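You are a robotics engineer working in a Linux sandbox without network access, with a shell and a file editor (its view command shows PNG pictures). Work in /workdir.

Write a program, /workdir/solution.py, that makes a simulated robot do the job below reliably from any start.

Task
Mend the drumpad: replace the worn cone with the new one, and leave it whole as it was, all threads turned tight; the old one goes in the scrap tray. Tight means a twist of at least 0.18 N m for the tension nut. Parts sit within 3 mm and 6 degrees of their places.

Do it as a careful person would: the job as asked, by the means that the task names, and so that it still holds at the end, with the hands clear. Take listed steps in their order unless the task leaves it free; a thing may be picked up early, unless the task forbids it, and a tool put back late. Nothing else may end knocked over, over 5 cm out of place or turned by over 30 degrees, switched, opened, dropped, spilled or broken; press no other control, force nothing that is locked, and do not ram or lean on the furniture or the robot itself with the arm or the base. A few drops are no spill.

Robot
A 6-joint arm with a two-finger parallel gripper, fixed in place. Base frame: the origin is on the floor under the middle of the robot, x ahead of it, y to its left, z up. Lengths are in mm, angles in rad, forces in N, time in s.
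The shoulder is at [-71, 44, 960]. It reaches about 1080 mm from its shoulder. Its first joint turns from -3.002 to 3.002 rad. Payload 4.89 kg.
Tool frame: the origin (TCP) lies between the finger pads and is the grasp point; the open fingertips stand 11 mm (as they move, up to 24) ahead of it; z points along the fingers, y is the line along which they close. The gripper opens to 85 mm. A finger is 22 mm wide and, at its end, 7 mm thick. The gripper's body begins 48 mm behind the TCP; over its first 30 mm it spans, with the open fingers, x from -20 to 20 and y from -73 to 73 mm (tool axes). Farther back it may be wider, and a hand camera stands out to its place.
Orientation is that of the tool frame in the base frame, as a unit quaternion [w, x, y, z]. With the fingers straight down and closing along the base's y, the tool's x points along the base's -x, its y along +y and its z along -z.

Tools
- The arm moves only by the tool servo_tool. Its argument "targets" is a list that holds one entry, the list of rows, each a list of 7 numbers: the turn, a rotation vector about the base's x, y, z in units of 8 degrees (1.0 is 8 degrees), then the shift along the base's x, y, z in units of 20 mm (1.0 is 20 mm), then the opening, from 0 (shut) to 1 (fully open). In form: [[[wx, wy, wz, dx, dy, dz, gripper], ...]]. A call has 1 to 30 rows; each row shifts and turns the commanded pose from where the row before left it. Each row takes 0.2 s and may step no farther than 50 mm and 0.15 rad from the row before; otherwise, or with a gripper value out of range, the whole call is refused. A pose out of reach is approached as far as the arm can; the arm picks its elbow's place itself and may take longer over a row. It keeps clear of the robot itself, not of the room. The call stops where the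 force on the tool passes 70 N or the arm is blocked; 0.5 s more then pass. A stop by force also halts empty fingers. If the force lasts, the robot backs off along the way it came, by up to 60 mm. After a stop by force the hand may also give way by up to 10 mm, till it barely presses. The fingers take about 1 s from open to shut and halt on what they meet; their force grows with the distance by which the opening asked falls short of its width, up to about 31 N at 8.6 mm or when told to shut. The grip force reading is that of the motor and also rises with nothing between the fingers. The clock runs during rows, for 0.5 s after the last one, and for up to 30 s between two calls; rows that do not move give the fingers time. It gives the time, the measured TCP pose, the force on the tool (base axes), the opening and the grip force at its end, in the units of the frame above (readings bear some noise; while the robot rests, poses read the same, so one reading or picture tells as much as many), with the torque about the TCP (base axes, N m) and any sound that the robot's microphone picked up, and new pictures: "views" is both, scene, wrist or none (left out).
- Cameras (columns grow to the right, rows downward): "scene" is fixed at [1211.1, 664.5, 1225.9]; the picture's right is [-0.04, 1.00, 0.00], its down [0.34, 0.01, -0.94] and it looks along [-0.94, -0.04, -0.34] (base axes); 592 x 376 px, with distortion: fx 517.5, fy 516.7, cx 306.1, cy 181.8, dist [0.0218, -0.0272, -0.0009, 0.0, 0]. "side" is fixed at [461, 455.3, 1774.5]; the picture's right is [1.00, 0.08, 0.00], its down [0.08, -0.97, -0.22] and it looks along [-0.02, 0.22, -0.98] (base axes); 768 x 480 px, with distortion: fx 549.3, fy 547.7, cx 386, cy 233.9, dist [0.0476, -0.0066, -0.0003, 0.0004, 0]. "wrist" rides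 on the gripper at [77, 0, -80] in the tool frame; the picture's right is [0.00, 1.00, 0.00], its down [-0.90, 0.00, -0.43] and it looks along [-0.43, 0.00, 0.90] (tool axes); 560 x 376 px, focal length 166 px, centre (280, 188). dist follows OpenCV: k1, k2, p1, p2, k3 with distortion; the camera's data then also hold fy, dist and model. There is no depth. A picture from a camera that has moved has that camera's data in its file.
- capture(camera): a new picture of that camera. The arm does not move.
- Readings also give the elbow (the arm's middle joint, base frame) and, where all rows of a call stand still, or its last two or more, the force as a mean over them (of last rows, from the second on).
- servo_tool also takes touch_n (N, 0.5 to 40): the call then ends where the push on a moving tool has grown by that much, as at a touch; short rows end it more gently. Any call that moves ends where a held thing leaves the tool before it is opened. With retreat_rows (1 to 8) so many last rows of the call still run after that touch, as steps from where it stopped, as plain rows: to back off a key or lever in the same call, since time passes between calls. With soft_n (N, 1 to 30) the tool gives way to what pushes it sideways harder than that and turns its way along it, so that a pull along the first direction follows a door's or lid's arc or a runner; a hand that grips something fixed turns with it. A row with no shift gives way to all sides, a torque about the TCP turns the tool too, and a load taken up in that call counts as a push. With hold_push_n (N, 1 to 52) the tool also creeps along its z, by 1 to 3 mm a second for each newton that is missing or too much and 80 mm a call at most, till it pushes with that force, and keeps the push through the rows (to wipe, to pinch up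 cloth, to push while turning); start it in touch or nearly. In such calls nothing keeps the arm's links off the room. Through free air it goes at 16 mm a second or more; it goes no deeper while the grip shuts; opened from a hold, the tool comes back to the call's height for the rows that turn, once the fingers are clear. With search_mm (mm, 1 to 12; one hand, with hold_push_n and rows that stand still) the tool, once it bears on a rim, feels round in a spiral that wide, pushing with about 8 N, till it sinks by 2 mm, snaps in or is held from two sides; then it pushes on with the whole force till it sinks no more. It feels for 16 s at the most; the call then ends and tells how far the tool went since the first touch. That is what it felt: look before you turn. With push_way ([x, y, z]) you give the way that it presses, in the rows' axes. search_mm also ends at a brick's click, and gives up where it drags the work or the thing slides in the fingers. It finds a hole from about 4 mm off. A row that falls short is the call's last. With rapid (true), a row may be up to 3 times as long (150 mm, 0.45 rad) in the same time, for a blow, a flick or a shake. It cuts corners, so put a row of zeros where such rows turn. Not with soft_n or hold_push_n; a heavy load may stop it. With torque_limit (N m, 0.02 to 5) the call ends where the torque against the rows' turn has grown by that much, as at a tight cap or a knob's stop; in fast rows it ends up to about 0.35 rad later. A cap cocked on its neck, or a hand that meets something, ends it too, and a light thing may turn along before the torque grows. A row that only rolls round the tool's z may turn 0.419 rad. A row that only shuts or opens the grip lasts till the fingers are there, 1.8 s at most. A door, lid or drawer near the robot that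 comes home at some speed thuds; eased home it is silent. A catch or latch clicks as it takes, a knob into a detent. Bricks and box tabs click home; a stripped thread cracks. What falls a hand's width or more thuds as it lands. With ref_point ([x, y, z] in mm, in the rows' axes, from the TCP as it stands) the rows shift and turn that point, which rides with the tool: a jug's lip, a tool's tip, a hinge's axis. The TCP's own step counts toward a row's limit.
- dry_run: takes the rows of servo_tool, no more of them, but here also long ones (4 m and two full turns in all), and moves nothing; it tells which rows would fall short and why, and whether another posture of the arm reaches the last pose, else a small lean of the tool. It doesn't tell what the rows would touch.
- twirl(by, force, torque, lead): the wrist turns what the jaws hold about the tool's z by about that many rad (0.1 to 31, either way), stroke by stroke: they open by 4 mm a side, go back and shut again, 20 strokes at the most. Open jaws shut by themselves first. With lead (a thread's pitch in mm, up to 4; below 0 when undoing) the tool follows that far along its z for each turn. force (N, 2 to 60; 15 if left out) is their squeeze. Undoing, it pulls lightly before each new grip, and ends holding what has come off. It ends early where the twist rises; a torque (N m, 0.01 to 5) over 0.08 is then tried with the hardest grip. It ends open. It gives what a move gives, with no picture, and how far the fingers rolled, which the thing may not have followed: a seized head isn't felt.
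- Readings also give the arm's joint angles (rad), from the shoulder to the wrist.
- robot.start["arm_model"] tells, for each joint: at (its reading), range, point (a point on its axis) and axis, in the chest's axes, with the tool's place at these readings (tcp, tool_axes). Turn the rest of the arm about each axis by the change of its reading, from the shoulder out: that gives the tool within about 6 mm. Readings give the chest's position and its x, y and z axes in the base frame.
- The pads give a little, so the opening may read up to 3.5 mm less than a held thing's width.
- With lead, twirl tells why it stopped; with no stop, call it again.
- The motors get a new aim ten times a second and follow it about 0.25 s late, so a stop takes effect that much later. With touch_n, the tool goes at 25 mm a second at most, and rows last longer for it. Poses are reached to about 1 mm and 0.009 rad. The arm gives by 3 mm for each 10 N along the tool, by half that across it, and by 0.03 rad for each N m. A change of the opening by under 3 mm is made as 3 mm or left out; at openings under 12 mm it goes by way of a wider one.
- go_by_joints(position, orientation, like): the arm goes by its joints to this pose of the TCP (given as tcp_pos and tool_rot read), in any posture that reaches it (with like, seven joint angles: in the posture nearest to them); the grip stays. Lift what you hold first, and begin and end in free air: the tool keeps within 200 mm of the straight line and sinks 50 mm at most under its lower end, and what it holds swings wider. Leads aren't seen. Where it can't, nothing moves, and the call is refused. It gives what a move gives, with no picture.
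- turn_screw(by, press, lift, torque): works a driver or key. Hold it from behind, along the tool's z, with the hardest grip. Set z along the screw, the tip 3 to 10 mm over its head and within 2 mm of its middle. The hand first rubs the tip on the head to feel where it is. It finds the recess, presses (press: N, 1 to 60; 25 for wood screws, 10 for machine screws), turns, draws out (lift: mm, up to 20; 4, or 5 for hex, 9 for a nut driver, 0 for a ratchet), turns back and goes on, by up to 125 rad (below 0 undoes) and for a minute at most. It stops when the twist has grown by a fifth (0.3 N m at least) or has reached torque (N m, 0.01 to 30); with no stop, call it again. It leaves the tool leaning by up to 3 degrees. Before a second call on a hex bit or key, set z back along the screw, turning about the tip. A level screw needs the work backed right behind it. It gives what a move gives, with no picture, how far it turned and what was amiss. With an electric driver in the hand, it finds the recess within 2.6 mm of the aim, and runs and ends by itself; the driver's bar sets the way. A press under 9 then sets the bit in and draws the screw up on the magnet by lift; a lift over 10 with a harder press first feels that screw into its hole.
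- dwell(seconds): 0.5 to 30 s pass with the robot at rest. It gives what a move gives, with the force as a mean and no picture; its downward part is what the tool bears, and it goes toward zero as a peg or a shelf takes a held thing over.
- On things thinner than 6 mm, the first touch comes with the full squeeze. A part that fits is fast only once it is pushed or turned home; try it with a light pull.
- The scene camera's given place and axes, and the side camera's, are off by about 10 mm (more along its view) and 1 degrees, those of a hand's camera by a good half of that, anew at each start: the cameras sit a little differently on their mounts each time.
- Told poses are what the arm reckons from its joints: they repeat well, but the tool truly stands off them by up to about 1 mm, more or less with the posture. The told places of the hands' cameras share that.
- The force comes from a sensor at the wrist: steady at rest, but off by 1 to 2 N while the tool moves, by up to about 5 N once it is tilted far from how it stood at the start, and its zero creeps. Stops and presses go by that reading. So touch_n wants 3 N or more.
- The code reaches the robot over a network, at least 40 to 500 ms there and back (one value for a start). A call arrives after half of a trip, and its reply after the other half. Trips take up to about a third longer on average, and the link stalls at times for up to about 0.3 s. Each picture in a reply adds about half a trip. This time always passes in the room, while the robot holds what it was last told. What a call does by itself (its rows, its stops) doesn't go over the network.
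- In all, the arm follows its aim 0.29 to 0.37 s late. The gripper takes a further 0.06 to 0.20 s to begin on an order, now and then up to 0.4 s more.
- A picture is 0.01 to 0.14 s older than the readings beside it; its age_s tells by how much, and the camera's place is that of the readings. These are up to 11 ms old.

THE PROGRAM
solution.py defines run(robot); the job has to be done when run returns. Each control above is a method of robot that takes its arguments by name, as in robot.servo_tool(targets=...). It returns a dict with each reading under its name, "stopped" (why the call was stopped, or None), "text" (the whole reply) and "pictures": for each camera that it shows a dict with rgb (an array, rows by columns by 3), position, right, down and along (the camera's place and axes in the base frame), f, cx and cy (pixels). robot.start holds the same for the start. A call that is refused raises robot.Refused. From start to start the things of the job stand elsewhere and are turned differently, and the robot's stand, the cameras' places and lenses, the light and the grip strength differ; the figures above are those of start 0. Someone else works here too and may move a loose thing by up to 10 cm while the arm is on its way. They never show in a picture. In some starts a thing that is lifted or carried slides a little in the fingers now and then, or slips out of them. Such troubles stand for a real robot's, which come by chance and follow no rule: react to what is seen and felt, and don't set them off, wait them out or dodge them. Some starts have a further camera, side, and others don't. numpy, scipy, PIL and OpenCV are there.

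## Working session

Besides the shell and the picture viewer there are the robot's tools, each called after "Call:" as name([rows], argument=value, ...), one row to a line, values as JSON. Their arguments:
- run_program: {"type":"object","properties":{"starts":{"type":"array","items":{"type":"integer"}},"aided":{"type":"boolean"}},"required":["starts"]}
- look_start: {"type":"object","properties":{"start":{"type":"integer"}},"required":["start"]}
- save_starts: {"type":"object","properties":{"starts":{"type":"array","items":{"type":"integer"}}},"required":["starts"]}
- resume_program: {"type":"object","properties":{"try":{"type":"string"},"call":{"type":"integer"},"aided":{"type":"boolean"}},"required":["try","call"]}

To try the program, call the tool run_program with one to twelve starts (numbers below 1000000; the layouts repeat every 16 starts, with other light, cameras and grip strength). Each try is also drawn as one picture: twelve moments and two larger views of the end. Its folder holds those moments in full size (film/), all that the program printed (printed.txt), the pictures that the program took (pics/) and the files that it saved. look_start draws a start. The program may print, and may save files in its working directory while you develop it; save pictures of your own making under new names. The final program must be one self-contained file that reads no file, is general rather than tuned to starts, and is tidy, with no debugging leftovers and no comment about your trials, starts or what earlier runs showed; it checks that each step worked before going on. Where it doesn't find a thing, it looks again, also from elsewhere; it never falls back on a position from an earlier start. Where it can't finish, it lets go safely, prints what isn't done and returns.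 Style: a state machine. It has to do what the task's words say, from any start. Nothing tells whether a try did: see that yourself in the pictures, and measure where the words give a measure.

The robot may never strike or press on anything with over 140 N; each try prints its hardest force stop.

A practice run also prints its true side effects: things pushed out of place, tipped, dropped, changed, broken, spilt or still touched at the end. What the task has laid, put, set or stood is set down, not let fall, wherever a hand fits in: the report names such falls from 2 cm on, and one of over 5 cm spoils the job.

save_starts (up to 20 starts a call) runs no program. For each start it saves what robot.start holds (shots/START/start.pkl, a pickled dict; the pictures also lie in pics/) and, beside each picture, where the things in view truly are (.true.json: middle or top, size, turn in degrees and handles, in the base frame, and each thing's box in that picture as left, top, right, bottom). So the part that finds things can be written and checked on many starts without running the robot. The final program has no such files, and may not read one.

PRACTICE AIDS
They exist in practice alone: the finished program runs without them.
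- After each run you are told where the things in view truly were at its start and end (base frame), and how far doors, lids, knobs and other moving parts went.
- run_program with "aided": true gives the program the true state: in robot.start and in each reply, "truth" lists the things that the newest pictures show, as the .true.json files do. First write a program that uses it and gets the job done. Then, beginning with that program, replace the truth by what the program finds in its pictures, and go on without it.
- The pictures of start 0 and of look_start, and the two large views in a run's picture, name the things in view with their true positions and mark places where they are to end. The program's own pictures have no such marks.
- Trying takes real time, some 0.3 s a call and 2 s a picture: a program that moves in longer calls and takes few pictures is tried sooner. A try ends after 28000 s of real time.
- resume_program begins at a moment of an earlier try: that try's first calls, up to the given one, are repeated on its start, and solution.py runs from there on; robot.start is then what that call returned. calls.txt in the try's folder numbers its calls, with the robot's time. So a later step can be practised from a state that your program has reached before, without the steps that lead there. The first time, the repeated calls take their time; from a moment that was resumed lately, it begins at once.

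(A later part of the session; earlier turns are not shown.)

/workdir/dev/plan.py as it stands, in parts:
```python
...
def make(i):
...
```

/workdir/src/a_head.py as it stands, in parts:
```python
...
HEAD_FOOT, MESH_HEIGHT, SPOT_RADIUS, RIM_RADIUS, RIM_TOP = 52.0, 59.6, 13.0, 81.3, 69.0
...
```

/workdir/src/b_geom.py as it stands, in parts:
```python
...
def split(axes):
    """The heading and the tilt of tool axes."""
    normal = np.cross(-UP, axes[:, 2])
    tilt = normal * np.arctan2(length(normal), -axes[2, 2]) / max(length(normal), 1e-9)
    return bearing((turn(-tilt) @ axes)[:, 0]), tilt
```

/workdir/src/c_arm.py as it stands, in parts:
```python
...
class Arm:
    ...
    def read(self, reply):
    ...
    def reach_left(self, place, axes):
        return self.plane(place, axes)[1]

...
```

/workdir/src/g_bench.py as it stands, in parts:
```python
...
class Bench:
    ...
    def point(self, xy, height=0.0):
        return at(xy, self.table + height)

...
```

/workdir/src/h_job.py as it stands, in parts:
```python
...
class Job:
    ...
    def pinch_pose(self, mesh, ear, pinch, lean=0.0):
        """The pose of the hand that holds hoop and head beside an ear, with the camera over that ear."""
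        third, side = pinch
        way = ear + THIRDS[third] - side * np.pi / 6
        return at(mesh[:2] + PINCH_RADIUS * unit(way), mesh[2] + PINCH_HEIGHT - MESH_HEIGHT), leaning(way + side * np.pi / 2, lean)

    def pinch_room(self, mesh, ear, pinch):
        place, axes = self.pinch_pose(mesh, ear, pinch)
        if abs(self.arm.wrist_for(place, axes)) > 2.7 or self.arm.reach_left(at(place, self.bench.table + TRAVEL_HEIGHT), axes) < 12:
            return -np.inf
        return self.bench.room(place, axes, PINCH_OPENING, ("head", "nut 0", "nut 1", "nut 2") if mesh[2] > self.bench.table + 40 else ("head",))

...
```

```bash
cd /workdir; cat src/f_things.py src/g_bench.py
```

```text
def find_leaflet(views, centre, table, bearings):
    """The stud behind which the leaflet leans, the distance of its foot and its slant, by where the views agree."""
    across, heights = np.meshgrid(np.arange(-160, 161, 4.0), np.arange(24, 170, 4.0))

    def agreement(plane):
        back, foot, slant = plane
        depth = foot + slant * across + LEAFLET_LEAN * heights
        points = at(centre + across[..., None] * unit(back - np.pi / 2) + depth[..., None] * unit(back), table + heights)
        details = []
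        for view in views:
            light = view.sample(view.light, points)
            detail = cv2.GaussianBlur(light, (0, 0), 1.0) - cv2.GaussianBlur(light, (0, 0), 3.0)
            details.append(np.clip(detail, -0.1, 0.1) * cv2.erode(view.sees(points).astype(np.uint8), np.ones((7, 7))))
        return np.mean(np.sum(details, 0) ** 2 - np.sum(np.square(details), 0))

    back, foot, slant = max(product(bearings, np.arange(112, 260, 7.0), (-0.06, 0.0, 0.06)), key=agreement)
    return max(product([back], foot + np.arange(-6, 7, 2.0), slant + np.arange(-3, 4) * 0.02), key=agreement)


def find_edge(views, centre, table, way):
    """How far the table top goes on from the drum in one direction, as far as the views show."""
    along, outward = np.meshgrid(np.arange(-280, 281, 4.0), np.arange(130, 380, 2.0))
    points = at(centre + outward[..., None] * unit(way) + along[..., None] * unit(way + np.pi / 2), table)
    steps = []
    for view in views:
        colour, seen = cv2.GaussianBlur(np.log(view.sample(view.rgb, points) + 12), (1, 3), 0), view.sees(points)
        steps.append(np.where(seen[4:] & seen[:-4], length(colour[4:] - colour[:-4]), np.nan))
    strength = np.ma.median(np.ma.masked_invalid(np.hstack(steps)), axis=1).filled(0.0)
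    return outward[2 + np.argmax(strength), 0] if strength.max() > max(0.1, 3 * np.median(strength)) else outward[-1, 0]


def tint(view, cast, colour):
    """How strongly each pixel has a colour, where 1 is just enough."""
    red, green, blue = np.moveaxis(np.log(view.rgb + 12) - cast, 2, 0)
    return {"blue": np.minimum((blue - red) / 0.3, (blue - green) / 0.1),
            "red": np.minimum((red - green) / 0.35, (red - 2 * green + blue) / 0.25),
            "ochre": np.minimum((green - blue) / 0.25, (2 * green - red - blue + 0.1) / 0.1)}[colour]


def cone_points(foot, axis):
    """Points on a cone that stands with the middle of its foot at a place."""
    frame = attitude(0.0, np.cross(UP, axis) * np.arccos(np.clip(axis[2], -1, 1)) / max(length(axis[:2]), 1e-9))
    angles = all_round(32)
    return foot + np.vstack([at(radius * unit(angles), -height) for radius, height in CONE_PROFILE]) @ frame.T


def tray_points(centre, yaw, table):
    corners = centre + (TRAY_HALF - 10) * np.sqrt(2) * unit(yaw + np.pi / 4 + all_round(4))
    return np.vstack([at(corner + radius * unit(all_round(12)), table + height)
                      for corner in corners for radius, height in ((10, TRAY_TOP), (7, 0))])


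class Silhouette:
    """The patch of a colour at a place in a view, as its extent in all directions in which nothing hides it."""

    WAYS = unit(all_round(32))

    def __init__(self, view, strength, points, hidden):
        self.view = view
        expected = view.cover(points)
        _, labels = cv2.connectedComponents(((strength > 0.6) & (view.clear > 0)).astype(np.uint8))
        votes = np.bincount(labels[expected], minlength=2)[1:]
        self.ways = self.WAYS[:0]
        self.extents = np.zeros(0)
        if votes.max() < 0.15 * max(expected.sum(), 40):
            return
        patch = labels == 1 + np.argmax(votes)
        patch &= strength > 0.35 * np.median(strength[patch])
        pixels = np.argwhere(patch)[:, ::-1]
        farthest = pixels[np.argmax(pixels @ self.WAYS.T, axis=0)]
        blind = cv2.dilate(np.pad(hidden | (view.clear == 0), 1, constant_values=True).astype(np.uint8), np.ones((7, 7)))
        free = blind[farthest[:, 1] + 1, farthest[:, 0] + 1] == 0
        self.ways, self.extents = self.WAYS[free], np.sum(farthest * self.WAYS, 1)[free] + 0.2

    def misfit(self, points):
        off = (self.view.pixels(points) @ self.ways.T).max(0) - self.extents
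        return off / (1 + off ** 2) ** 0.25


def fit_solid(silhouettes, shape, guesses):
    """The values with which a convex shape best fills its silhouettes, and the misfit that is left in pixels."""
    if sum(len(silhouette.ways) for silhouette in silhouettes) < 14:
        return np.array(guesses[0]), np.inf

    def residuals(values):
        points = shape(values)
        return np.concatenate([silhouette.misfit(points) for silhouette in silhouettes])

    fit = min((least_squares(residuals, guess, x_scale="jac", max_nfev=40) for guess in guesses), key=lambda fit: fit.cost)
    return fit.x, float(np.sqrt(np.mean(fit.fun ** 2)))


# ---------------------------------------------------------------- the bench

def posts(xy, radius, top):
    """Upright cylinders that stand for a thing when poses are planned: x, y, radius and height."""
    xy = np.reshape(xy, (-1, 2))
    return np.column_stack([xy, np.full(len(xy), radius), np.full(len(xy), top)])


def drum_posts(centre, back):
    ways = unit(back + THIRDS)
    bracket = [centre - unit(back) * 100 + unit(back + np.pi / 2) * side for side in (-18, 0, 18)]
    return np.vstack([posts(centre + 73 * unit(all_round(60)), 4, SHELL_TOP), posts(bracket, 16, 8),
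                      posts(centre + 86 * ways, 13, 46), posts(centre + STUD_CIRCLE * ways, 9, HOOP_FOOT),
                      posts(centre + STUD_CIRCLE * ways, 4, STUD_TOP)])


def head_posts(mesh, ear, table):
    lift = mesh[2] - table - MESH_HEIGHT
    return np.vstack([posts(mesh[:2] + PINCH_RADIUS * unit(all_round(60)), 6, HOOP_TOP + lift), posts(mesh[:2], 78, MESH_HEIGHT + lift),
                      posts(mesh[:2] + STUD_CIRCLE * unit(ear + THIRDS), 10, EAR_TOP + lift)])


def tray_posts(centre, yaw):
    ways = unit(all_round(48))
    return posts(centre + unit(all_round(48) + yaw) * (TRAY_HALF - 2) / np.abs(ways).max(1)[:, None], 4, TRAY_TOP)


def hand_points(opening):
    """Points on the outside of the fingers, their links, the gripper's body and the camera, in the tool frame."""
    half, tip = opening / 2, fingertips(opening)
    sections = [(tip, 11, half + 7), (tip - 16, 11, half + 9), (tip - 30, 12, half + 12), (tip - 39, 19, half + 24),
                (tip - 54, 20, half / 2 + 47), (-48, 20, 73), (-70, 20, 73)]
    fingers = [(x * thick, side * (half + (wide - half) * part), z) for z, thick, wide in sections
               for x in (-1, 0, 1) for side in (-1, 1) for part in (0, 0.5, 1)]
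    ring = unit(all_round(12))
    return np.vstack([fingers, at(40 * ring, -62.0), at(48 * ring, -130.0), at(65 * ring, -190.0),
                      at(CAMERA_PLACE[:2] + 16 * ring, -66.0), at(CAMERA_PLACE[:2] + 30 * ring, -86.0)])


class Bench:
    """The table, the drum, the leaflet that leans behind it and the things that stand around."""

    def __init__(self, fit, views):
        self.centre, self.table = fit.values[6:8].copy(), fit.values[8]
        self.back, self.foot, self.slant = find_leaflet(views, self.centre, self.table, fit.values[9] + THIRDS)
        self.left, self.front, self.right = (find_edge(views, self.centre, self.table, self.back + k * np.pi / 2) for k in (1, 2, 3))
        self.frame = np.array([unit(self.back - np.pi / 2), unit(self.back)]).T
        self.studs = self.centre + STUD_CIRCLE * unit(self.back + THIRDS)
        ring = circle(self.point(self.centre), np.array([[140.0], [160.0], [180.0]]), all_round(60))
        tints = [(np.log(view.sample(view.rgb, ring) + 12) - view.sample(view.light, ring)[..., None])[view.sees(ring)] for view in views]
        self.cast = np.median(np.vstack(tints), axis=0)
        self.posts = {"drum": drum_posts(self.centre, self.back)}

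    def point(self, xy, height=0.0):
        return at(xy, self.table + height)

    def before_leaflet(self, points, height=0.0):
        x, y = np.moveaxis((points[..., :2] - self.centre) @ self.frame, -1, 0)
        return self.foot + self.slant * x + LEAFLET_LEAN * height - y

    def inset(self, xy):
        """How far places lie inside the table's edges."""
        x, y = np.moveaxis((xy - self.centre) @ self.frame, -1, 0)
        return np.minimum(np.minimum(self.left + x, self.right - x), self.front + y)

    def gaps(self, points, skip=()):
        """How far each point in space is from the nearest thing."""
        others = np.vstack([posts(self.centre, 0, 0)] + [these for name, these in self.posts.items() if name not in skip])
        heights = points[:, 2] - self.table
        apart = cdist(points[:, :2], others[:, :2]) - others[:, 2]
        leaflet = np.maximum(0.89 * self.before_leaflet(points, heights), heights - LEAFLET_TOP)
        return np.minimum(np.maximum(apart, heights[:, None] - others[:, 3]).min(1), leaflet)

    def room(self, place, axes, opening, skip=()):
        """How far the hand is from the nearest thing at a pose."""
        return self.gaps(place + hand_points(opening) @ axes.T, skip).min()

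    def hidden(self, view, skip=()):
        """The pixels in which the drum or the tray may hide something that stands on the table."""
        mask = np.zeros(view.light.shape, bool)
        for name, these in self.posts.items():
            if name not in skip:
                for x, y, radius, top in these:
                    mask |= view.cover(np.vstack([circle(self.point((x, y), height), radius + 1, all_round(8)) for height in (0, top)]))
        return mask

    def patches(self, views, colour, height, least):
        """The middles of the patches of a colour on the table, the clearest first."""
        places = grid(self.centre, 400, 2.0)
        points = self.point(places, height)
        shown = sum(view.sees(points) & (view.sample(tint(view, self.cast, colour).astype(np.float32), points) > 1) for view in views)
        labels, count = ndimage.label((shown > 0) & (self.inset(places) > 4) & (self.before_leaflet(places, height) > 4))
        weights = [shown * (labels == 1 + k) for k in range(count) if 4 * np.sum(labels == 1 + k) > least]
        return [np.tensordot(weight, places, 2) / weight.sum() for weight in sorted(weights, key=np.sum, reverse=True)]

    def spots(self, radius, inset, skip=()):
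        """Places on the table with the gap that a round thing would have to all else there."""
        places = grid(self.centre, 330, 10.0).reshape(-1, 2)
        gaps = np.minimum(self.gaps(self.point(places), skip), length(places - self.centre) - SHELL_RADIUS) - radius
        free = (gaps > 4) & (self.inset(places) > inset)
        return places[free], gaps[free]
```

```bash
cd /workdir; cat src/h_job.py
```

```text
# ---------------------------------------------------------------- the job

class Job:
    """The state machine. Each state does one step, checks it and names the next state."""

    def __init__(self, robot):
        self.robot, self.arm = robot, Arm(robot)
        self.mount, self.bench = np.zeros(6), None
        self.foot = None
        self.views = []
        self.tray = None
        self.cones = {}
        self.head = None
        self.nuts = [None] * 3
        self.turns = [0.0] * 3
        self.k = 0
        self.held = None

    # ------------------------------------------------------------ moving and looking

    def view(self):
        picture = self.robot.capture(camera="wrist")["pictures"]["wrist"]
        return View(picture, self.mount, self.arm.width)

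    def travel(self, goal, axes, pivot=(0.0, 0.0, 0.0)):
        """Goes up, across and down to a pose."""
        arm, top = self.arm, self.bench.table + TRAVEL_HEIGHT
        stops = [(arm.aim, arm.aim_axes)]
        if length(goal[:2] - arm.aim[:2]) > 6 or length(turn_between(arm.aim_axes, axes)) > 0.2:
            stops += [(arm.within_reach(at(place, top), way), way) for place, way in (stops[0], (goal, axes)) if place[2] < top - 3]
        stops.append((goal, axes))
        poses = []
        for start, end in zip(stops, stops[1:]):
            poses += arm.line(start, end, 35.0, pivot) + [end] * (end is not stops[-1])
        arm.follow(poses)

    def look_from(self, xy, height, wrist):
        arm = self.arm
        axes = attitude(arm.heading_for(xy, np.clip(wrap(wrist), -2.7, 2.7)))
        arm.opening = 85.0
        self.travel(arm.within_reach(self.bench.point(xy, height), axes), axes)
        return self.view()

    def grasp_axes(self, place, opening, skip, leans=(0.0, 0.12, 0.22, 0.35, 0.5, -0.22, -0.35, -0.5)):
        """The tool axes with which the hand has the most room at a place and reaches it from above."""
        arm, best, best_score = self.arm, None, -np.inf
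        for lean, wrist in product(leans, np.arange(-14, 15) * 0.2):
            axes = leaning(arm.heading_for(place, wrist), lean)
            if best_score < 14 - 20 * abs(lean) and min(arm.reach_left(place + UP * rise, axes) for rise in (0, 45)) > 6:
                room = self.bench.room(place, axes, opening, skip)
                score = min(room, 14) - 20 * abs(lean) - 0.3 * abs(wrist - arm.wrist)
                if room > -3 and score > best_score:
                    best, best_score = axes, score
        if best is None:
            raise Trouble("no pose has room for the hand")
        return best

    def lower(self, place, axes, clear):
        """Takes the open hand down to a grip from some way above it."""
        self.arm.settle(place + UP * clear, axes)
        if self.arm.feel(place[2], 7.0, 4.5):
            raise Trouble("the fingers met something on their way down")
        self.arm.trust_reading()
        self.arm.settle(place, axes, 0.6)

    def close_on(self, name, opening, least, most):
        self.arm.grip(opening)
        if not least < self.arm.width < most:
            raise Trouble("the grip on the %s reads %.1f mm" % (name, self.arm.width))
        self.held, self.held_widths = name, (least, most)

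    def check_grip(self):
        if not self.held_widths[0] < self.arm.width < self.held_widths[1]:
            name, self.held = self.held, None
            raise Trouble("the %s left the fingers" % name)

    def set_down(self, place, axes, above=9.0, below=7.0):
        """Lowers the held thing until it touches, and says how far above the expected height that was."""
        self.arm.settle(place + UP * above, axes)
        self.check_grip()
        if not self.arm.feel(place[2] - below, 3.5, 1.2):
            self.check_grip()
            raise Trouble("nothing bears the %s" % self.held)
        return self.arm.place[2] - place[2]

    def release(self, opening, rise):
        self.arm.grip(opening)
        self.held = None
        self.arm.trust_reading()
        self.arm.move(self.arm.aim + UP * rise, step=15.0)

    # ------------------------------------------------------------ getting to know the bench

    def find_drum(self):
        arm = self.arm
        places = grid(arm.base, 1100, 4.0)
        cameras = [View(picture) for name, picture in self.robot.start["pictures"].items() if name != "wrist"]
        score = sum(ndimage.maximum_filter(ring_score(view, places, USUAL_TABLE + 73), 13) for view in cameras)
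        near = peak(ndimage.uniform_filter(score, 13), places)[0]
        arm.opening = 85.0
        radius, z = max(length(arm.place[:2] - arm.base), 530.0), max(arm.place[2], USUAL_TABLE + SAFE_HEIGHT)
        arm.move(at(arm.place, z))
        arm.move(at(arm.base + radius * unit(bearing(arm.place[:2] - arm.base)), z))
        stand = arm.base + radius * unit(bearing(near - arm.base))
        arm.swing(at(stand, z), attitude(arm.heading_for(stand, -np.pi / 2)))
        self.views = [self.view()]
        middle, score = find_spot(self.views[0], near, USUAL_TABLE + MESH_HEIGHT, 140)
        if score < 0.3:
            raise Trouble("the drum is not in view")
        self.foot = at(middle, USUAL_TABLE)
        return "measure_drum"

    def measure_drum(self):
        arm, foot = self.arm, self.foot
        home = arm.homeward(foot)
        views = []
        for way, offset, height, wrist in ((0, 40, SURVEY_HEIGHT + 25, -1.57), (0, 40, SURVEY_HEIGHT + 25, 1.57), (1.57, 90, 205, 1.57),
                                           (0, -25, 160, 0.0), (-1.57, 90, 205, -1.57), (0, 60, 175, -2.6)):
            xy = foot[:2] + offset * unit(home + way)
            axes = attitude(arm.heading_for(xy, wrist))
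            arm.move(arm.within_reach(at(xy, foot[2] + height), axes), axes)
            views.append(self.view())
        fit = DrumFit(views, foot)
        if fit.support(0) < 0.3 or fit.support(3, 4, 5) < 0.9:
            raise Trouble("the drum's outline is not clear")
        top = min((ring[0] for ring in fit.rings(fit.values)[3:]), key=lambda top: length(top[:2] - arm.base))
        arm.opening = 0.0
        arm.move(top + UP * 60, attitude(arm.heading_for(top, -2.6)))
        arm.settle(top + UP * (fingertips(0) + 20), arm.aim_axes, 1.0)
        if not arm.feel(top[2] + fingertips(0) - 20, 3.5, 1.2):
            raise Trouble("no nut is felt where one is seen")
        fit.set_table(arm.place[2] - fingertips(0) - NUT_TOP)
        arm.move(arm.aim + UP * 30)
        self.mount = fit.values[:6]
        self.views += views
        self.views[0].remount(self.mount)
        bench = self.bench = Bench(fit, self.views)
        self.put_head(bench.point(bench.centre, MESH_HEIGHT), bench.back)
        for k, stud in enumerate(bench.studs):
            self.put_nut(k, bench.point(stud, NUT_TOP))
        self.note_loose_things(views[:2])
        self.views = []
        return "undo_nut"

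    def put_head(self, mesh, ear):
        self.head = mesh, ear
        self.bench.posts["head"] = head_posts(mesh, ear, self.bench.table)

    def put_nut(self, k, top):
        self.nuts[k] = top
        self.bench.posts["nut %d" % k] = posts(top[:2], NUT_RADIUS + 1, top[2] - self.bench.table)

    def put_cone(self, name, foot):
        self.cones[name] = foot
        self.bench.posts[name] = posts(foot[:2], 18, foot[2] - self.bench.table + 30)

    def fit_tray(self, views):
        bench = self.bench
        for near in bench.patches(views, "red", 15, 2500)[:2]:
            def shape(values):
                return tray_points(values[:2], values[2], bench.table)

            outlines = [Silhouette(view, tint(view, bench.cast, "red"), shape([*near, 0]), bench.hidden(view, ("tray", "worn cone")))
                        for view in views]
            values, off = fit_solid(outlines, shape, [[*near, yaw] for yaw in (0, 0.5, 1.0)])
            if off < 1.8:
                self.tray, bench.posts["tray"] = values[:2], tray_posts(values[:2], values[2])
                return True
        return False

    def fit_cone(self, name, views, near):
        bench = self.bench

        def shape(xy):
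            return cone_points(at(xy, near[2]), UP)

        colour = "blue" if name == "new cone" else "ochre"
        outlines = [Silhouette(view, tint(view, bench.cast, colour), shape(near[:2]), bench.hidden(view, (name,))) for view in views]
        xy, off = fit_solid(outlines, shape, [near[:2]])
        if off < 1.5:
            self.put_cone(name, at(xy, near[2]))
        return off < 1.5

    def note_loose_things(self, views):
        self.fit_tray(views)
        for near in self.bench.patches(views, "blue", 15, 300)[:1]:
            self.put_cone("new cone", self.bench.point(near))
            self.fit_cone("new cone", views, self.cones["new cone"])

    # ------------------------------------------------------------ the nuts

    def stroke(self, k):
        """The lean and the range of the last joint with which a nut is turned fastest."""
        arm, bench = self.arm, self.bench
        place = bench.point(bench.studs[k], NUT_TOP + NUT_GRIP)
        wrists, plans = np.arange(-20, 21) * 0.1425, []
        for lean in (0.0, 0.14, 0.2, 0.28, 0.36):
            poses = [leaning(arm.heading_for(place, wrist), lean) for wrist in wrists]
            fine = [arm.reach_left(place + UP * 10, axes) > 4.5
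                    and bench.room(place, axes, NUT_OPENING, ("nut %d" % k, "head", "drum")) > 9 for axes in poses]
            for (run,) in ndimage.find_objects(ndimage.label(fine)[0]):
                low, high = wrists[run][[0, -1]]
                plans.append(((high - low) / (3 + (high - low) * (2.8 if lean else 1.0)) - 0.1 * lean, lean, low, high))
        if not plans or max(plans)[0] < 0.1:
            raise Trouble("the hand can't turn at a nut")
        return max(plans)[1:]

    def nut_pose(self, k, lean, wrist):
        place = self.bench.point(self.bench.studs[k], NUT_TOP + NUT_GRIP + min(self.turns[k] * PITCH, THREAD_LENGTH))
        return place, leaning(self.arm.heading_for(place, wrist), lean)

    def regrip_nut(self, k, lean, wrist):
        """Opens, turns the hand back and closes on the nut again."""
        arm = self.arm
        if not arm.roll(wrist - arm.wrist, first=[arm.grip_row(NUT_OPENING)]):
            raise Trouble("the hand can't turn back")
        self.held = None
        arm.trust_reading()
        place, axes = self.nut_pose(k, lean, wrist)
        if length((arm.place - place) * (1, 1, 0.4)) > 0.6 or length(split(arm.axes)[1] - split(axes)[1]) > 0.012:
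            arm.settle(place, axes)

    def undo_nut(self):
        arm, k = self.arm, self.k
        lean, low, high = self.stroke(k)
        place, axes = self.nut_pose(k, lean, high)
        arm.opening = NUT_OPENING
        self.travel(arm.within_reach(place + UP * 26, axes, 2.0), axes)
        self.lower(place, axes, 20.0)
        while self.turns[k] < 2 * THREAD_LENGTH / PITCH:
            start = arm.wrist
            ran = arm.roll(low - start, (start - low) / TAU * PITCH, first=[arm.grip_row(0.0)], torque_limit=1.0)
            if not ran or not 22 < arm.width < 28:
                raise Trouble("a nut does not turn")
            self.turns[k] += (start - arm.wrist) / TAU
            if self.turns[k] * PITCH > THREAD_LENGTH - 0.1 and not arm.feel(arm.place[2] + 6, 6.0, 1.2):
                self.held, self.held_widths = "nut", (22, 28)
                del self.bench.posts["nut %d" % k]
                arm.feel(arm.place[2] + 10, 12.0, 2.5)
                self.check_grip()
                self.nut_drop = arm.place[2] - (self.bench.table + NUT_TOP - NUT_LENGTH + THREAD_LENGTH + 16)
                return "park_nut"
            self.regrip_nut(k, lean, high)
        raise Trouble("a nut does not come off")

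    def nut_spot(self, lean):
        arm, bench = self.arm, self.bench
        places, gaps = bench.spots(NUT_RADIUS, 28)
        keep = length(places - self.head_spot()[0]) > 150
        places, gaps = places[keep], gaps[keep]
        cost = length(places - bench.studs[self.k]) / 12 - np.minimum(gaps, 42) - np.minimum(bench.inset(places), 55) / 3
        for xy in places[np.argsort(cost)]:
            place = bench.point(xy, NUT_LENGTH + NUT_GRIP)
            if arm.reach_left(place + UP * 100, attitude(0.0)) > 12:
                axes = self.grasp_axes(place, NUT_OPENING + 8, (), (lean,))
                if bench.room(place, axes, NUT_OPENING + 8) > 10:
                    return place, axes
        raise Trouble("the table has no room for a nut")

    def park_nut(self):
        place, axes = self.nut_spot(self.lean())
        self.travel(place + UP * 30, axes)
        if self.set_down(place, axes) > 6:
            raise Trouble("something is in the nut's way")
        self.put_nut(self.k, self.bench.point(self.arm.place, NUT_LENGTH))
        self.release(NUT_OPENING + 8, 50)
        fit = NutFit([self.view()], self.nuts[self.k])
        self.note("parked", fit.values - self.nuts[self.k], fit.support(0))
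        self.k += 1
        return "undo_nut" if self.k < 3 else "take_head"

    def lean(self):
        heading, tilt = split(self.arm.aim_axes)
        lean = tilt[:2] @ unit(heading + np.pi / 2)
        return lean if abs(lean) > 0.05 else 0.0

    def take_nut(self):
        arm, k = self.arm, self.k
        lean, name = self.stroke(k)[0], "nut %d" % k
        place = self.nuts[k] + UP * NUT_GRIP
        axes = self.grasp_axes(place, NUT_OPENING + 8, (name,), (lean,))
        arm.opening = NUT_OPENING + 8
        self.travel(place + UP * 42, axes)
        fit = NutFit([self.view()], self.nuts[k])
        self.note("nut seen", fit.values - self.nuts[k], fit.support(0))
        self.put_nut(k, fit.values)
        self.lower(self.nuts[k] + UP * NUT_GRIP, axes, 24.0)
        self.close_on("nut", 0.0, 22, 28)
        self.nut_in_hand = (self.nuts[k] - arm.place) @ arm.axes * (1, 0, 1)
        del self.bench.posts[name]
        arm.move(arm.aim + UP * 20, step=10.0)
        self.check_grip()
        return "start_nut"

    def start_nut(self):
        arm, k = self.arm, self.k
        lean, low, high = self.stroke(k)
        self.turns[k] = THREAD_LENGTH / PITCH
        place, axes = self.nut_pose(k, lean, low)
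        place = place - UP * NUT_GRIP - axes @ self.nut_in_hand
        self.travel(arm.within_reach(place + UP * 18, axes, 2.0), axes)
        arm.settle(place + UP * 14, axes, 0.35)
        high_by = self.set_down(place, axes, 14.0, 5.0)
        self.note("nut on stud", high_by, arm.place[:2] - place[:2])
        if high_by > 4:
            arm.send([arm.row()] * 5, hold_push_n=8, search_mm=4, push_way=(-UP).tolist())
            self.note("searched", arm.place - place)
            if arm.place[2] - place[2] > 4:
                raise Trouble("a nut does not find its stud")
        self.put_nut(k, self.bench.point(self.bench.studs[k], NUT_TOP + THREAD_LENGTH))
        return "drive_nut"

    def drive_nut(self):
        arm, k = self.arm, self.k
        lean, low, high = self.stroke(k)
        while self.turns[k] > -3:
            start = arm.wrist
            first = [arm.grip_row(0.0), arm.row(-UP * 0.8)]
            ran = arm.roll(high - start, (start - high) / TAU * PITCH, first=first, torque_limit=0.1)
            self.turns[k] -= (arm.wrist - start) / TAU
            if not 22 < arm.width < 28:
                raise Trouble("the grip on a nut is lost")
            if not ran:
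                self.note("seated", self.turns[k], arm.twist)
                return "tighten_nut"
            self.regrip_nut(k, lean, low)
        raise Trouble("a nut does not reach its seat")

    def tighten_nut(self):
        arm, k = self.arm, self.k
        lean, low, high = self.stroke(k)
        self.turns[k] = 0.0
        self.regrip_nut(k, lean, np.clip(arm.wrist - 0.3, low, max(low, high - 1.2)))
        arm.rest()
        idle = arm.twist
        arm.grip(0.0)
        for _ in range(12):
            arm.roll(np.clip((TIGHT + 0.03 - abs(arm.twist - idle)) / 1.3, 0.04, 0.14), pace=0.07)
            self.note("twist", arm.wrist, arm.twist - idle)
            if abs(arm.twist - idle) > TIGHT:
                break
        else:
            raise Trouble("a nut does not get tight")
        self.put_nut(k, self.bench.point(self.bench.studs[k], NUT_TOP))
        self.release(NUT_OPENING, 22)
        self.k -= 1
        return "take_nut" if self.k >= 0 else "inspect"

    # ------------------------------------------------------------ the hoop and the head

    def pinch_pose(self, mesh, ear, pinch, lean=0.0):
        """The pose of the hand that holds hoop and head beside an ear, with the camera over that ear."""
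        third, side = pinch
        way = ear + THIRDS[third] - side * np.pi / 6
        return at(mesh[:2] + PINCH_RADIUS * unit(way), mesh[2] + PINCH_HEIGHT - MESH_HEIGHT), leaning(way + side * np.pi / 2, lean)

    def pinch_room(self, mesh, ear, pinch):
        place, axes = self.pinch_pose(mesh, ear, pinch)
        if abs(self.arm.wrist_for(place, axes)) > 2.7 or self.arm.reach_left(at(place, self.bench.table + TRAVEL_HEIGHT), axes) < 12:
            return -np.inf
        return self.bench.room(place, axes, PINCH_OPENING, ("head", "nut 0", "nut 1", "nut 2") if mesh[2] > self.bench.table + 40 else ("head",))

    def head_spot(self, pinch=None):
        """Where the head is laid aside, and how it is turned there."""
        bench = self.bench
        if pinch is None:
            pinch = self.best_pinch([(bench.point(bench.centre, MESH_HEIGHT), bench.back)])
        places, gaps = bench.spots(HOOP_RADIUS, 50, ("head",))
        cost = length(places - bench.centre) / 15 - np.minimum(gaps, 25) - np.minimum(bench.inset(places), 105) / 4
        for xy in places[np.argsort(cost)]:
            mesh = bench.point(xy, MESH_HEIGHT - HEAD_FOOT)
            if length(xy - self.arm.base) < 960:
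                for change in sorted(np.arange(-12, 12) * TAU / 24, key=abs):
                    ears = circle(bench.point(xy), STUD_CIRCLE, bench.back + change + THIRDS)
                    if bench.gaps(ears, ("head",)).min() > 22 and self.pinch_room(mesh, bench.back + change, pinch) > 12:
                        return xy, bench.back + change
        raise Trouble("the table has no room for the head")

    def best_pinch(self, poses):
        on_drum = self.bench.point(self.bench.centre, MESH_HEIGHT), self.bench.back

        def merit(pinch):
            spare = self.arm.reach_left(*self.pinch_pose(*on_drum, pinch))
            return min(min(self.pinch_room(*pose, pinch) for pose in poses), 8) + spare / 100

        pinch = max(product(range(3), (-1, 1)), key=merit)
        if merit(pinch) < 0:
            raise Trouble("the hand has no room at the hoop")
        return pinch

    def see_held_head(self):
        """Measures how hoop and head sit in the hand."""
        arm = self.arm
        mesh, axes = arm.place + arm.axes @ self.head_in_hand[0], arm.axes @ self.head_in_hand[1]
        ear, tilt = split(axes @ np.diag([1.0, -1.0, -1.0]))
        fit = HeadFit([self.view()], [*mesh, *tilt[:2], ear], [4, 4, 4, 0.06, 0.06, 0.02]).refine((6, 4, 2, 1.5), 4).find_ears(0.08)
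        self.note("held head", fit.values - fit.guess, fit.values[3:5], [fit.support(k) for k in range(10)])
        if fit.support(0) < 0.3:
            raise Trouble("the head is not in the hand")
        mesh, axes = fit.frame()
        self.head_in_hand = (mesh - arm.place) @ arm.axes, arm.axes.T @ axes

    def hand_for_head(self, mesh, ear):
        axes = turn(UP * ear) @ self.head_in_hand[1].T
        return mesh - axes @ self.head_in_hand[0], axes

    def take_head(self):
        arm, bench = self.arm, self.bench
        on_drum = bench.point(bench.centre, MESH_HEIGHT), bench.back
        parked = self.head[0][2] < bench.table + 30
        if parked:
            mesh, ear = self.head
            views = [self.look_from(mesh, TRAVEL_HEIGHT, wrist) for wrist in (-1.2, 1.2)]
            mesh = at(find_spot(views[1], mesh, mesh[2], 130)[0], mesh[2])
            fit = HeadFit(views, [*mesh, 0, 0, ear], [4, 4, 0.3, 0.003, 0.003, 0.1]).refine((3, 1.5), 4).find_ears(TAU / 6)
            self.note("parked head", fit.values[:3] - self.head[0], fit.values[3:5], fit.values[5] - ear, [fit.support(k) for k in range(10)])
            self.put_head(fit.values[:3], fit.values[5])
        self.pinch = self.best_pinch([on_drum, self.head])
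        place, axes = self.pinch_pose(*self.head, self.pinch)
        arm.opening = PINCH_OPENING
        self.travel(place + UP * 24, axes)
        self.lower(place, axes, 16.0)
        self.close_on("head", 0.0, 7.8, 12.5)
        self.head_in_hand = (self.head[0] - arm.place) @ arm.axes, arm.axes.T @ turn(UP * self.head[1])
        del bench.posts["head"]
        if arm.feel(place[2] + 36, 14.0, 3.0):
            raise Trouble("the hoop sticks")
        self.check_grip()
        self.see_held_head()
        return "fit_head" if parked else "park_head"

    def park_head(self):
        arm = self.arm
        xy, ear = self.head_spot(self.pinch)
        mesh = self.bench.point(xy, MESH_HEIGHT - HEAD_FOOT)
        place, axes = self.hand_for_head(mesh, ear)
        self.travel(place + UP * 60, axes, self.head_in_hand[0])
        arm.move(place + UP * 14, axes, step=12.0)
        high_by = self.set_down(place, axes, 14.0)
        self.note("head down", high_by)
        if high_by > 7:
            raise Trouble("something is in the head's way")
        self.put_head(mesh, ear)
        self.release(PINCH_OPENING, 30)
        self.put_cone("worn cone", self.bench.point(self.bench.centre, SEAT_HEIGHT))
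        self.cone = "worn cone"
        return "take_cone"

    def fit_head(self):
        arm, bench = self.arm, self.bench
        mesh = bench.point(bench.centre, MESH_HEIGHT)
        place, axes = self.hand_for_head(mesh, bench.back)
        self.travel(place + UP * 42, axes, self.head_in_hand[0])
        self.check_grip()
        self.see_held_head()
        place, axes = self.hand_for_head(mesh, bench.back)
        arm.settle(place + UP * 27, axes, 0.35)
        high_by = self.set_down(place, axes, 27.0, 5.0)
        self.note("head on", high_by, arm.place[:2] - place[:2], turn_between(axes, arm.axes))
        self.see_held_head()
        if high_by > 3:
            arm.send([arm.row()] * 5, hold_push_n=8, search_mm=3)
            self.note("searched", arm.place - place)
            if arm.place[2] - place[2] > 3:
                raise Trouble("the hoop does not go on")
        self.put_head(mesh, bench.back)
        self.release(PINCH_OPENING, 30)
        fit = HeadFit([self.look_from(bench.centre, TRAVEL_HEIGHT, arm.wrist)], [*mesh, 0, 0, bench.back], [4, 4, 4, 0.05, 0.05, 0.001]).refine((5, 3, 1.5), 4)
        self.note("head seated", fit.values - fit.guess, [fit.support(k) for k in range(4)])
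        self.k = 2
        return "take_nut"

    # ------------------------------------------------------------ the cones

    def take_cone(self):
        arm, bench, name = self.arm, self.bench, self.cone
        if name == "worn cone":
            self.fit_tray([self.look_from(self.tray, 200, arm.wrist)])
        place = self.cones[name] + UP * CONE_GRIP
        axes = self.grasp_axes(place, CONE_OPENING, (name,))
        arm.opening = CONE_OPENING
        self.travel(arm.within_reach(at(place, bench.table + 125), axes), axes)
        before = self.cones[name]
        seen = self.fit_cone(name, [self.view()], self.cones[name])
        self.note(name, seen, self.cones[name] - before)
        place = self.cones[name] + UP * CONE_GRIP
        self.lower(place, axes, 36.0)
        self.close_on(name, CONE_SQUEEZE, CONE_SQUEEZE + 0.7, 38)
        self.cone_in_hand = (self.cones[name] - arm.place) @ arm.axes * (1, 0, 1)
        del bench.posts[name]
        arm.move(arm.aim + UP * 25, step=8.0)
        self.check_grip()
        self.view()
        return "scrap_cone" if name == "worn cone" else "seat_cone"

    def put_cone_at(self, foot):
        axes = self.grasp_axes(foot + UP * CONE_GRIP, CONE_OPENING - 5, (), (self.lean(),))
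        place = foot - axes @ self.cone_in_hand
        self.travel(place + UP * 45, axes)
        self.view()
        high_by = self.set_down(place, axes)
        self.note("cone down", high_by)
        self.put_cone(self.cone, foot)
        self.release(CONE_OPENING - 5, 60)
        seen = self.fit_cone(self.cone, [self.view()], foot)
        self.note("cone put", seen, self.cones[self.cone] - foot)

    def scrap_cone(self):
        self.put_cone_at(self.bench.point(self.tray, TRAY_FLOOR))
        self.cone = "new cone"
        return "take_cone"

    def seat_cone(self):
        self.put_cone_at(self.bench.point(self.bench.centre, SEAT_HEIGHT))
        return "take_head"

    # ------------------------------------------------------------ the end

    def inspect(self):
        views = [self.look_from(self.bench.centre, 190, wrist) for wrist in (-1.4, 1.4)]
        for top in self.nuts:
            fit = NutFit(views, top, (2, 2, 4))
            self.note("final nut", fit.values - top, fit.support(0))
        self.look_from(self.bench.centre, SAFE_HEIGHT, 0.0)
        return None

    def note(self, *what):
        print("%4.0f" % self.arm.reply["clock"], *[np.round(item, 3) if not isinstance(item, (str, bool, np.bool_)) else item for item in what])

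    def work(self, state="find_drum"):
        while state:
            self.state = state
            try:
                state = getattr(self, state)()
            except Trouble as trouble:
                print("Trouble in %s: %s" % (state, trouble))
                return


def run(robot):
    Job(robot).work()
```

```bash
cd /workdir; cat dev/build.py dev/tail.py dev/load.py dev/plan.py dev/mont.py
```

```text
import sys,glob,pickle,base64,re
# usage: build.py [final | resume RUN STATE [NTH]] [+extra.py]
src=''.join(open(f).read() for f in sorted(glob.glob('/workdir/src/*.py')))
args=[a for a in sys.argv[1:] if not a.startswith('+')]; extra=''.join(open(a[1:]).read() for a in sys.argv[1:] if a.startswith('+'))
if args[:1]==['final']:
    src=re.sub(r'\n *self\.note\(.*','',src); src=re.sub(r'\n    def note\(self.*\n.*\n','',src)
    open('/workdir/solution.py','w').write(src); sys.exit()
job=src[src.index('class Job'):]
states=sorted(set(re.findall(r'"(\w+)"',job))&set(re.findall(r'def (\w+)\(self\)',job)))
tail=open('/workdir/dev/tail.py').read()+'STATES=%r\n'%states
if args[:1]==['resume']:
    start,log,marks=pickle.load(open(f'/workdir/runs/{args[1]}/log.pkl','rb'))
    m=[m for m in marks if m[0]==args[2]][int(args[3]) if len(args)>3 else 0]
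    n=sum(1 for l in open(f'/workdir/runs/{args[1]}/calls.txt') if l[:1].isdigit())-len(log)
    print('resume at call',m[1]+n)
    tail+='import base64\nRESUME=(%r,base64.b64decode(%r),%r)\n'%(m[0],base64.b64encode(m[2]),start['arm_model'])
open('/workdir/solution.py','w').write(src+tail+extra)


# ---- development only
import pickle, traceback
np.set_printoptions(suppress=True, precision=3, linewidth=220)
class Recorder:
    def __init__(s, robot): s._r=robot; s.Refused=robot.Refused; s.start=robot.start; s.log=[]
    def __getattr__(s, name):
        f=getattr(s._r,name)
        def call(**k):
            o=f(**k)
            s.log.append((name,k,{a:(b if a!='pictures' else {c:{e:g for e,g in d.items() if e!='rgb'} for c,d in b.items()}) for a,b in o.items()}))
            return o
        return call
def snapshot(job):
    d={k:v for k,v in job.__dict__.items() if k not in ('robot','arm','bench','views') and not callable(v)}
    return pickle.dumps((d,None if job.bench is None else job.bench.__dict__,{k:v for k,v in job.arm.__dict__.items() if k not in('robot','reply')}))
def restore(job,blob):
    d,b,a=pickle.loads(blob); job.__dict__.update(d); job.arm.__dict__.update(a)
    if b is not None: job.bench=Bench.__new__(Bench); job.bench.__dict__.update(b)
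RESUME=None
def run(robot):
    rec=Recorder(robot); marks=[]; lines=[]
    if RESUME and 'arm_model' not in rec.start: rec.start=dict(rec.start,arm_model=RESUME[2])
    job=Job(rec)
    def note(*what):
        lines.append('%4.0f #%d '%(job.arm.reply['clock'],len(rec.log))+' '.join(str(np.round(w,3)) if not isinstance(w,(str,bool,np.bool_,type(None))) else str(w) for w in what))
    job.note=note
    for name in STATES:
        def wrapped(name=name,f=getattr(job,name)):
            marks.append((name,len(rec.log),snapshot(job))); note('>',name)
            try: return f()
            except Exception as e: note('!!',name,repr(e)); raise
        setattr(job,name,wrapped)
    try:
        if RESUME: restore(job,RESUME[1]); job.work(RESUME[0])
        else: job.work()
    finally:
        pickle.dump((dict(rec.start,pictures={}),rec.log,marks),open('log.pkl','wb')); open('notes.txt','w').write('\n'.join(lines)+'\n')
import glob,pickle,json,numpy as np,cv2,time
np.set_printoptions(suppress=True,precision=2,linewidth=200)
for f in sorted(glob.glob('/workdir/src/*.py')): exec(compile(open(f).read(),f,'exec'))
def true_drum(truth):
    h=[t for t in truth if t['name']=='mesh head']
    if not h: return None
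    c=np.array(h[0]['centre'][:2]); y=np.radians(h[0]['yaw'])
    return c,y
def start_truth(i):
    out=[]
    for f in glob.glob(f'/workdir/shots/{i}/pics/*.true.json'): out+=json.load(open(f))['things']
    return out
def pic_of(path):
    j=json.load(open(path.replace('.png','.json'))); 
    d={k:(np.array(v) if isinstance(v,list) else v) for k,v in j.items()}
    d['rgb']=cv2.imread(path)[...,::-1].copy(); return d
def sheet(ims,cols,out='/workdir/v/a.png'):
    ims=[np.ascontiguousarray(i if i.ndim==3 else np.dstack([i]*3)).clip(0,255).astype(np.uint8) for i in ims]
    h=max(i.shape[0] for i in ims); w=max(i.shape[1] for i in ims)
    ims=[cv2.copyMakeBorder(i,0,h-i.shape[0]+2,0,w-i.shape[1]+2,0) for i in ims]
    while len(ims)%cols: ims.append(np.zeros_like(ims[0]))
    cv2.imwrite(out,np.vstack([np.hstack(ims[i:i+cols]) for i in range(0,len(ims),cols)])[...,::-1])
def label(im,t):
    im=np.ascontiguousarray(im if im.ndim==3 else np.dstack([im]*3)).clip(0,255).astype(np.uint8); cv2.putText(im,str(t),(3,12),0,0.45,(0,255,0),1); return im
exec(open('/workdir/dev/load.py').read())
import sys
FOOT={0:170,1:163,2:156,3:184,4:175,5:168,6:149,7:135,8:161,9:168,10:138,11:157,12:165,13:129,14:150,15:177}
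class R: pass
def make(i):
    s=pickle.load(open(f'/workdir/shots/{i}/start.pkl','rb')); T=start_truth(i)+start_truth(i+16)+start_truth(i+32); c,yaw=true_drum(T)
    for f in glob.glob(f'/workdir/runs/*_start{i}/views.pkl'):
        for v in pickle.load(open(f,'rb')): T+=v[4]
    r=R(); r.start=s; j=Job(r); b=j.bench=Bench.__new__(Bench)
    b.centre,b.table,b.back,b.foot,b.slant,b.left,b.front,b.right=c,740.,yaw+np.pi/2,FOOT[i],0.,295,200,378
    b.frame=np.array([unit(b.back-np.pi/2),unit(b.back)]).T; b.studs=c+100*unit(b.back+THIRDS); b.posts={'drum':drum_posts(c,b.back)}
    j.put_head(b.point(c,MESH_HEIGHT),b.back)
    for k in range(3): j.put_nut(k,b.point(b.studs[k],NUT_TOP))
    t=[t for t in T if t['name']=='scrap tray'][0]; j.tray=np.array((t.get('centre') or t['top'])[:2]); b.posts['tray']=tray_posts(j.tray,np.radians(t['yaw']))
    j.put_cone('new cone',b.point(np.array([t for t in T if t['name']=='new cone'][0]['centre'][:2])))
    return j
if __name__=='__main__':
  ims=[]
  for i in range(16):
    t0=time.time(); j=make(i); b=j.bench; L=lambda p:np.round((p[:2]-b.centre)@b.frame); out=f'{i}:'
    for k in range(3):
        j.k=k; st=j.stroke(k); del b.posts['nut %d'%k]; p,ax=j.nut_spot(st[0]); j.put_nut(k,p-UP*NUT_GRIP); out+=f' {np.array(st)} {L(p)}'
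    j.pinch=j.best_pinch([j.head]); xy,ear=j.head_spot(j.pinch); j.put_head(b.point(xy,7.6),ear); out+=f' head {L(xy)} {np.degrees(ear-b.back):.0f} {j.pinch}'
    hands=[(j.pinch_pose(*j.head,j.pinch),30)]
    for p,o,sk in ((j.cones['new cone']+UP*28,51,('new cone',)),(b.point(j.tray,32),46,()),(b.point(b.centre,49),51,())):
        ax=j.grasp_axes(p,o,sk); out+=f' | room {b.room(p,ax,o,sk):.0f} lean {length(split(ax)[1]):.2f}'; hands.append(((p,ax),o))
    print(out,'%.1fs'%(time.time()-t0))
    im=np.full((330,470,3),255,np.uint8); px=lambda p:tuple(np.round(((np.asarray(p)[:2]-b.centre)@b.frame*(1,-1)+(310,200))*0.72).astype(int))
    cv2.rectangle(im,(11,int((200-b.foot)*.72)),(500,288),(0,0,0))
    for n,P in b.posts.items():
        for q in P: cv2.circle(im,px(q),int(q[2]*.72),{'t':(255,0,0),'n':(0,0,255)}.get(n[0],(90,90,90)),1)
    for (p,ax),o in hands[:2]:
        for q in p+hand_points(o)@ax.T:
            if q[2]<p[2]+100: cv2.circle(im,px(q),1,(0,160,0),-1)
    ims.append(label(im,i))
  sheet(ims,4)
import sys, cv2, numpy as np, glob
# usage: mont.py out cols scale files...
out,cols,sc=sys.argv[1],int(sys.argv[2]),float(sys.argv[3])
ims=[]
for f in sys.argv[4:]:
    crop=None
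    if '@' in f: f,c=f.split('@'); crop=[int(v) for v in c.split(',')]
    im=cv2.imread(f)
    if crop: im=im[crop[1]:crop[3],crop[0]:crop[2]]
    im=cv2.resize(im,None,fx=sc,fy=sc,interpolation=cv2.INTER_CUBIC if sc>1 else cv2.INTER_AREA)
    cv2.putText(im,'/'.join(f.split('/')[-3::2])[:-4],(3,12),0,0.42,(0,255,0),1)
    ims.append(im)
h=max(i.shape[0] for i in ims); w=max(i.shape[1] for i in ims)
ims=[cv2.copyMakeBorder(i,0,h-i.shape[0],0,w-i.shape[1],0) for i in ims]
while len(ims)%cols: ims.append(np.zeros_like(ims[0]))
cv2.imwrite(out,np.vstack([np.hstack(ims[i:i+cols]) for i in range(0,len(ims),cols)]))
```

View /workdir/start0/pics/000_side.png

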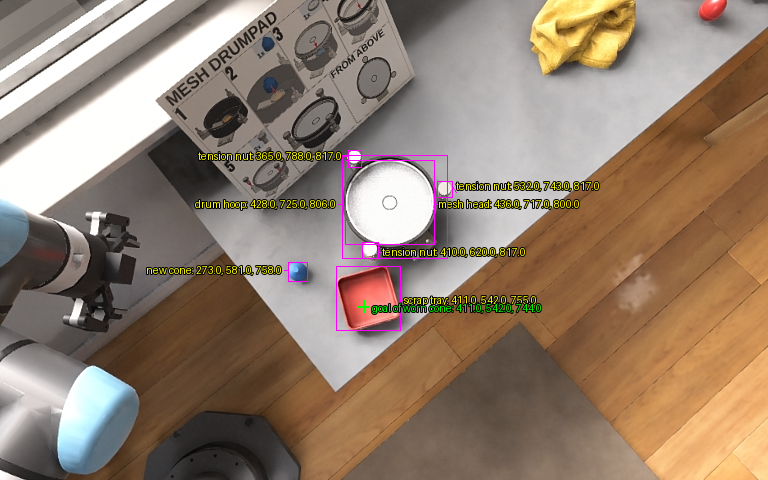

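View /workdir/start0/pics/000_scene.png

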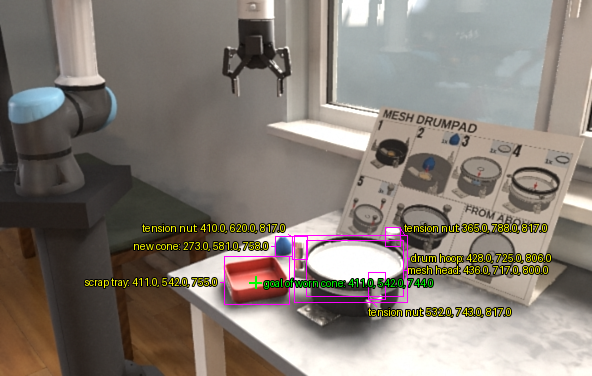

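```bash
cd /workdir; cat > dev/t6.py <<'E'
exec(open('/workdir/dev/plan.py').read().split("if __name__")[0])
for i in range(16):
    j=make(i); b=j.bench; L=lambda p:np.round((p[:2]-b.centre)@b.frame)
    on=(b.point(b.centre,MESH_HEIGHT),b.back)
    print(i,'base',L(j.arm.base),'tray',L(j.tray),'cone',L(j.cones['new cone']),'foot',b.foot,[ (p,round(float(j.pinch_room(*on,p))),round(j.arm.reach_left(*j.pinch_pose(*on,p)))) for p in product(range(3),(-1,1)) if j.pinch_room(*on,p)>-99])
E
python dev/t6.py
```

```text
0 base [-773. -241.] tray [-141. -106.] cone [-211.   19.] foot 170 [((0, 1), 6, 48), ((1, -1), 6, 168), ((1, 1), 6, 188), ((2, -1), 6, 32), ((2, 1), 6, 88)]
1 base [-805. -299.] tray [-158.   -4.] cone [-60.  84.] foot 163 [((1, -1), 6, 122), ((1, 1), 6, 137)]
2 base [-723. -242.] tray [-141.    5.] cone [  30. -155.] foot 156 [((0, 1), 6, 95), ((1, -1), 6, 217), ((1, 1), 6, 235), ((2, -1), 6, 80), ((2, 1), 6, 137)]
3 base [-773. -342.] tray [-178.  -52.] cone [-129.  130.] foot 184 [((1, -1), 6, 139), ((1, 1), 6, 149)]
4 base [-723. -341.] tray [-146.   -6.] cone [-223.  111.] foot 175 [((0, 1), 6, 52), ((1, -1), 6, 186), ((1, 1), 6, 194), ((2, -1), 6, 46)]
5 base [-673. -342.] tray [-169.  -70.] cone [-210.   57.] foot 168 [((0, 1), 6, 96), ((1, -1), 6, 233), ((1, 1), 6, 238), ((2, -1), 6, 92)]
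6 base [-672. -342.] tray [-151. -107.] cone [-244.   12.] foot 149 [((0, 1), 6, 96), ((1, -1), 6, 233), ((1, 1), 6, 238), ((2, -1), 6, 92)]
7 base [-773. -341.] tray [-101. -111.] cone [-182.   -8.] foot 135 [((1, -1), 6, 139), ((1, 1), 6, 149)]
8 base [-723. -191.] tray [-145. -100.] cone [-111.   87.] foot 161 [((0, 1), 6, 113), ((1, -1), 6, 228), ((1, 1), 6, 251), ((2, -1), 6, 93), ((2, 1), 6, 147)]
9 base [-773. -241.] tray [-211. -123.] cone [-231.   40.] foot 168 [((0, 1), 6, 48), ((1, -1), 6, 168), ((1, 1), 6, 188), ((2, -1), 6, 32), ((2, 1), 6, 88)]
10 base [-773. -391.] tray [-192. -102.] cone [  95. -121.] foot 138 [((1, -1), 6, 121), ((1, 1), 6, 125)]
11 base [-672. -341.] tray [-182.  -24.] cone [-76.  81.] foot 157 [((0, 1), 6, 96), ((1, -1), 6, 233), ((1, 1), 6, 238), ((2, -1), 6, 92)]
12 base [-773. -342.] tray [-174.  -76.] cone [-196.   73.] foot 165 [((1, -1), 6, 139), ((1, 1), 6, 149)]
13 base [-723. -242.] tray [-175.   13.] cone [ -82. -122.] foot 129 [((0, 1), 6, 95), ((1, -1), 6, 217), ((1, 1), 6, 235), ((2, -1), 6, 80), ((2, 1), 6, 137)]
14 base [-765. -289.] tray [-170.  -26.] cone [143. -29.] foot 150 [((0, 1), 6, 37), ((1, -1), 6, 164), ((1, 1), 6, 178), ((2, -1), 6, 25)]
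15 base [-705. -349.] tray [-135. -100.] cone [-65.  92.] foot 177 [((0, 1), 6, 64), ((1, -1), 6, 200), ((1, 1), 6, 206), ((2, -1), 6, 59)]
```

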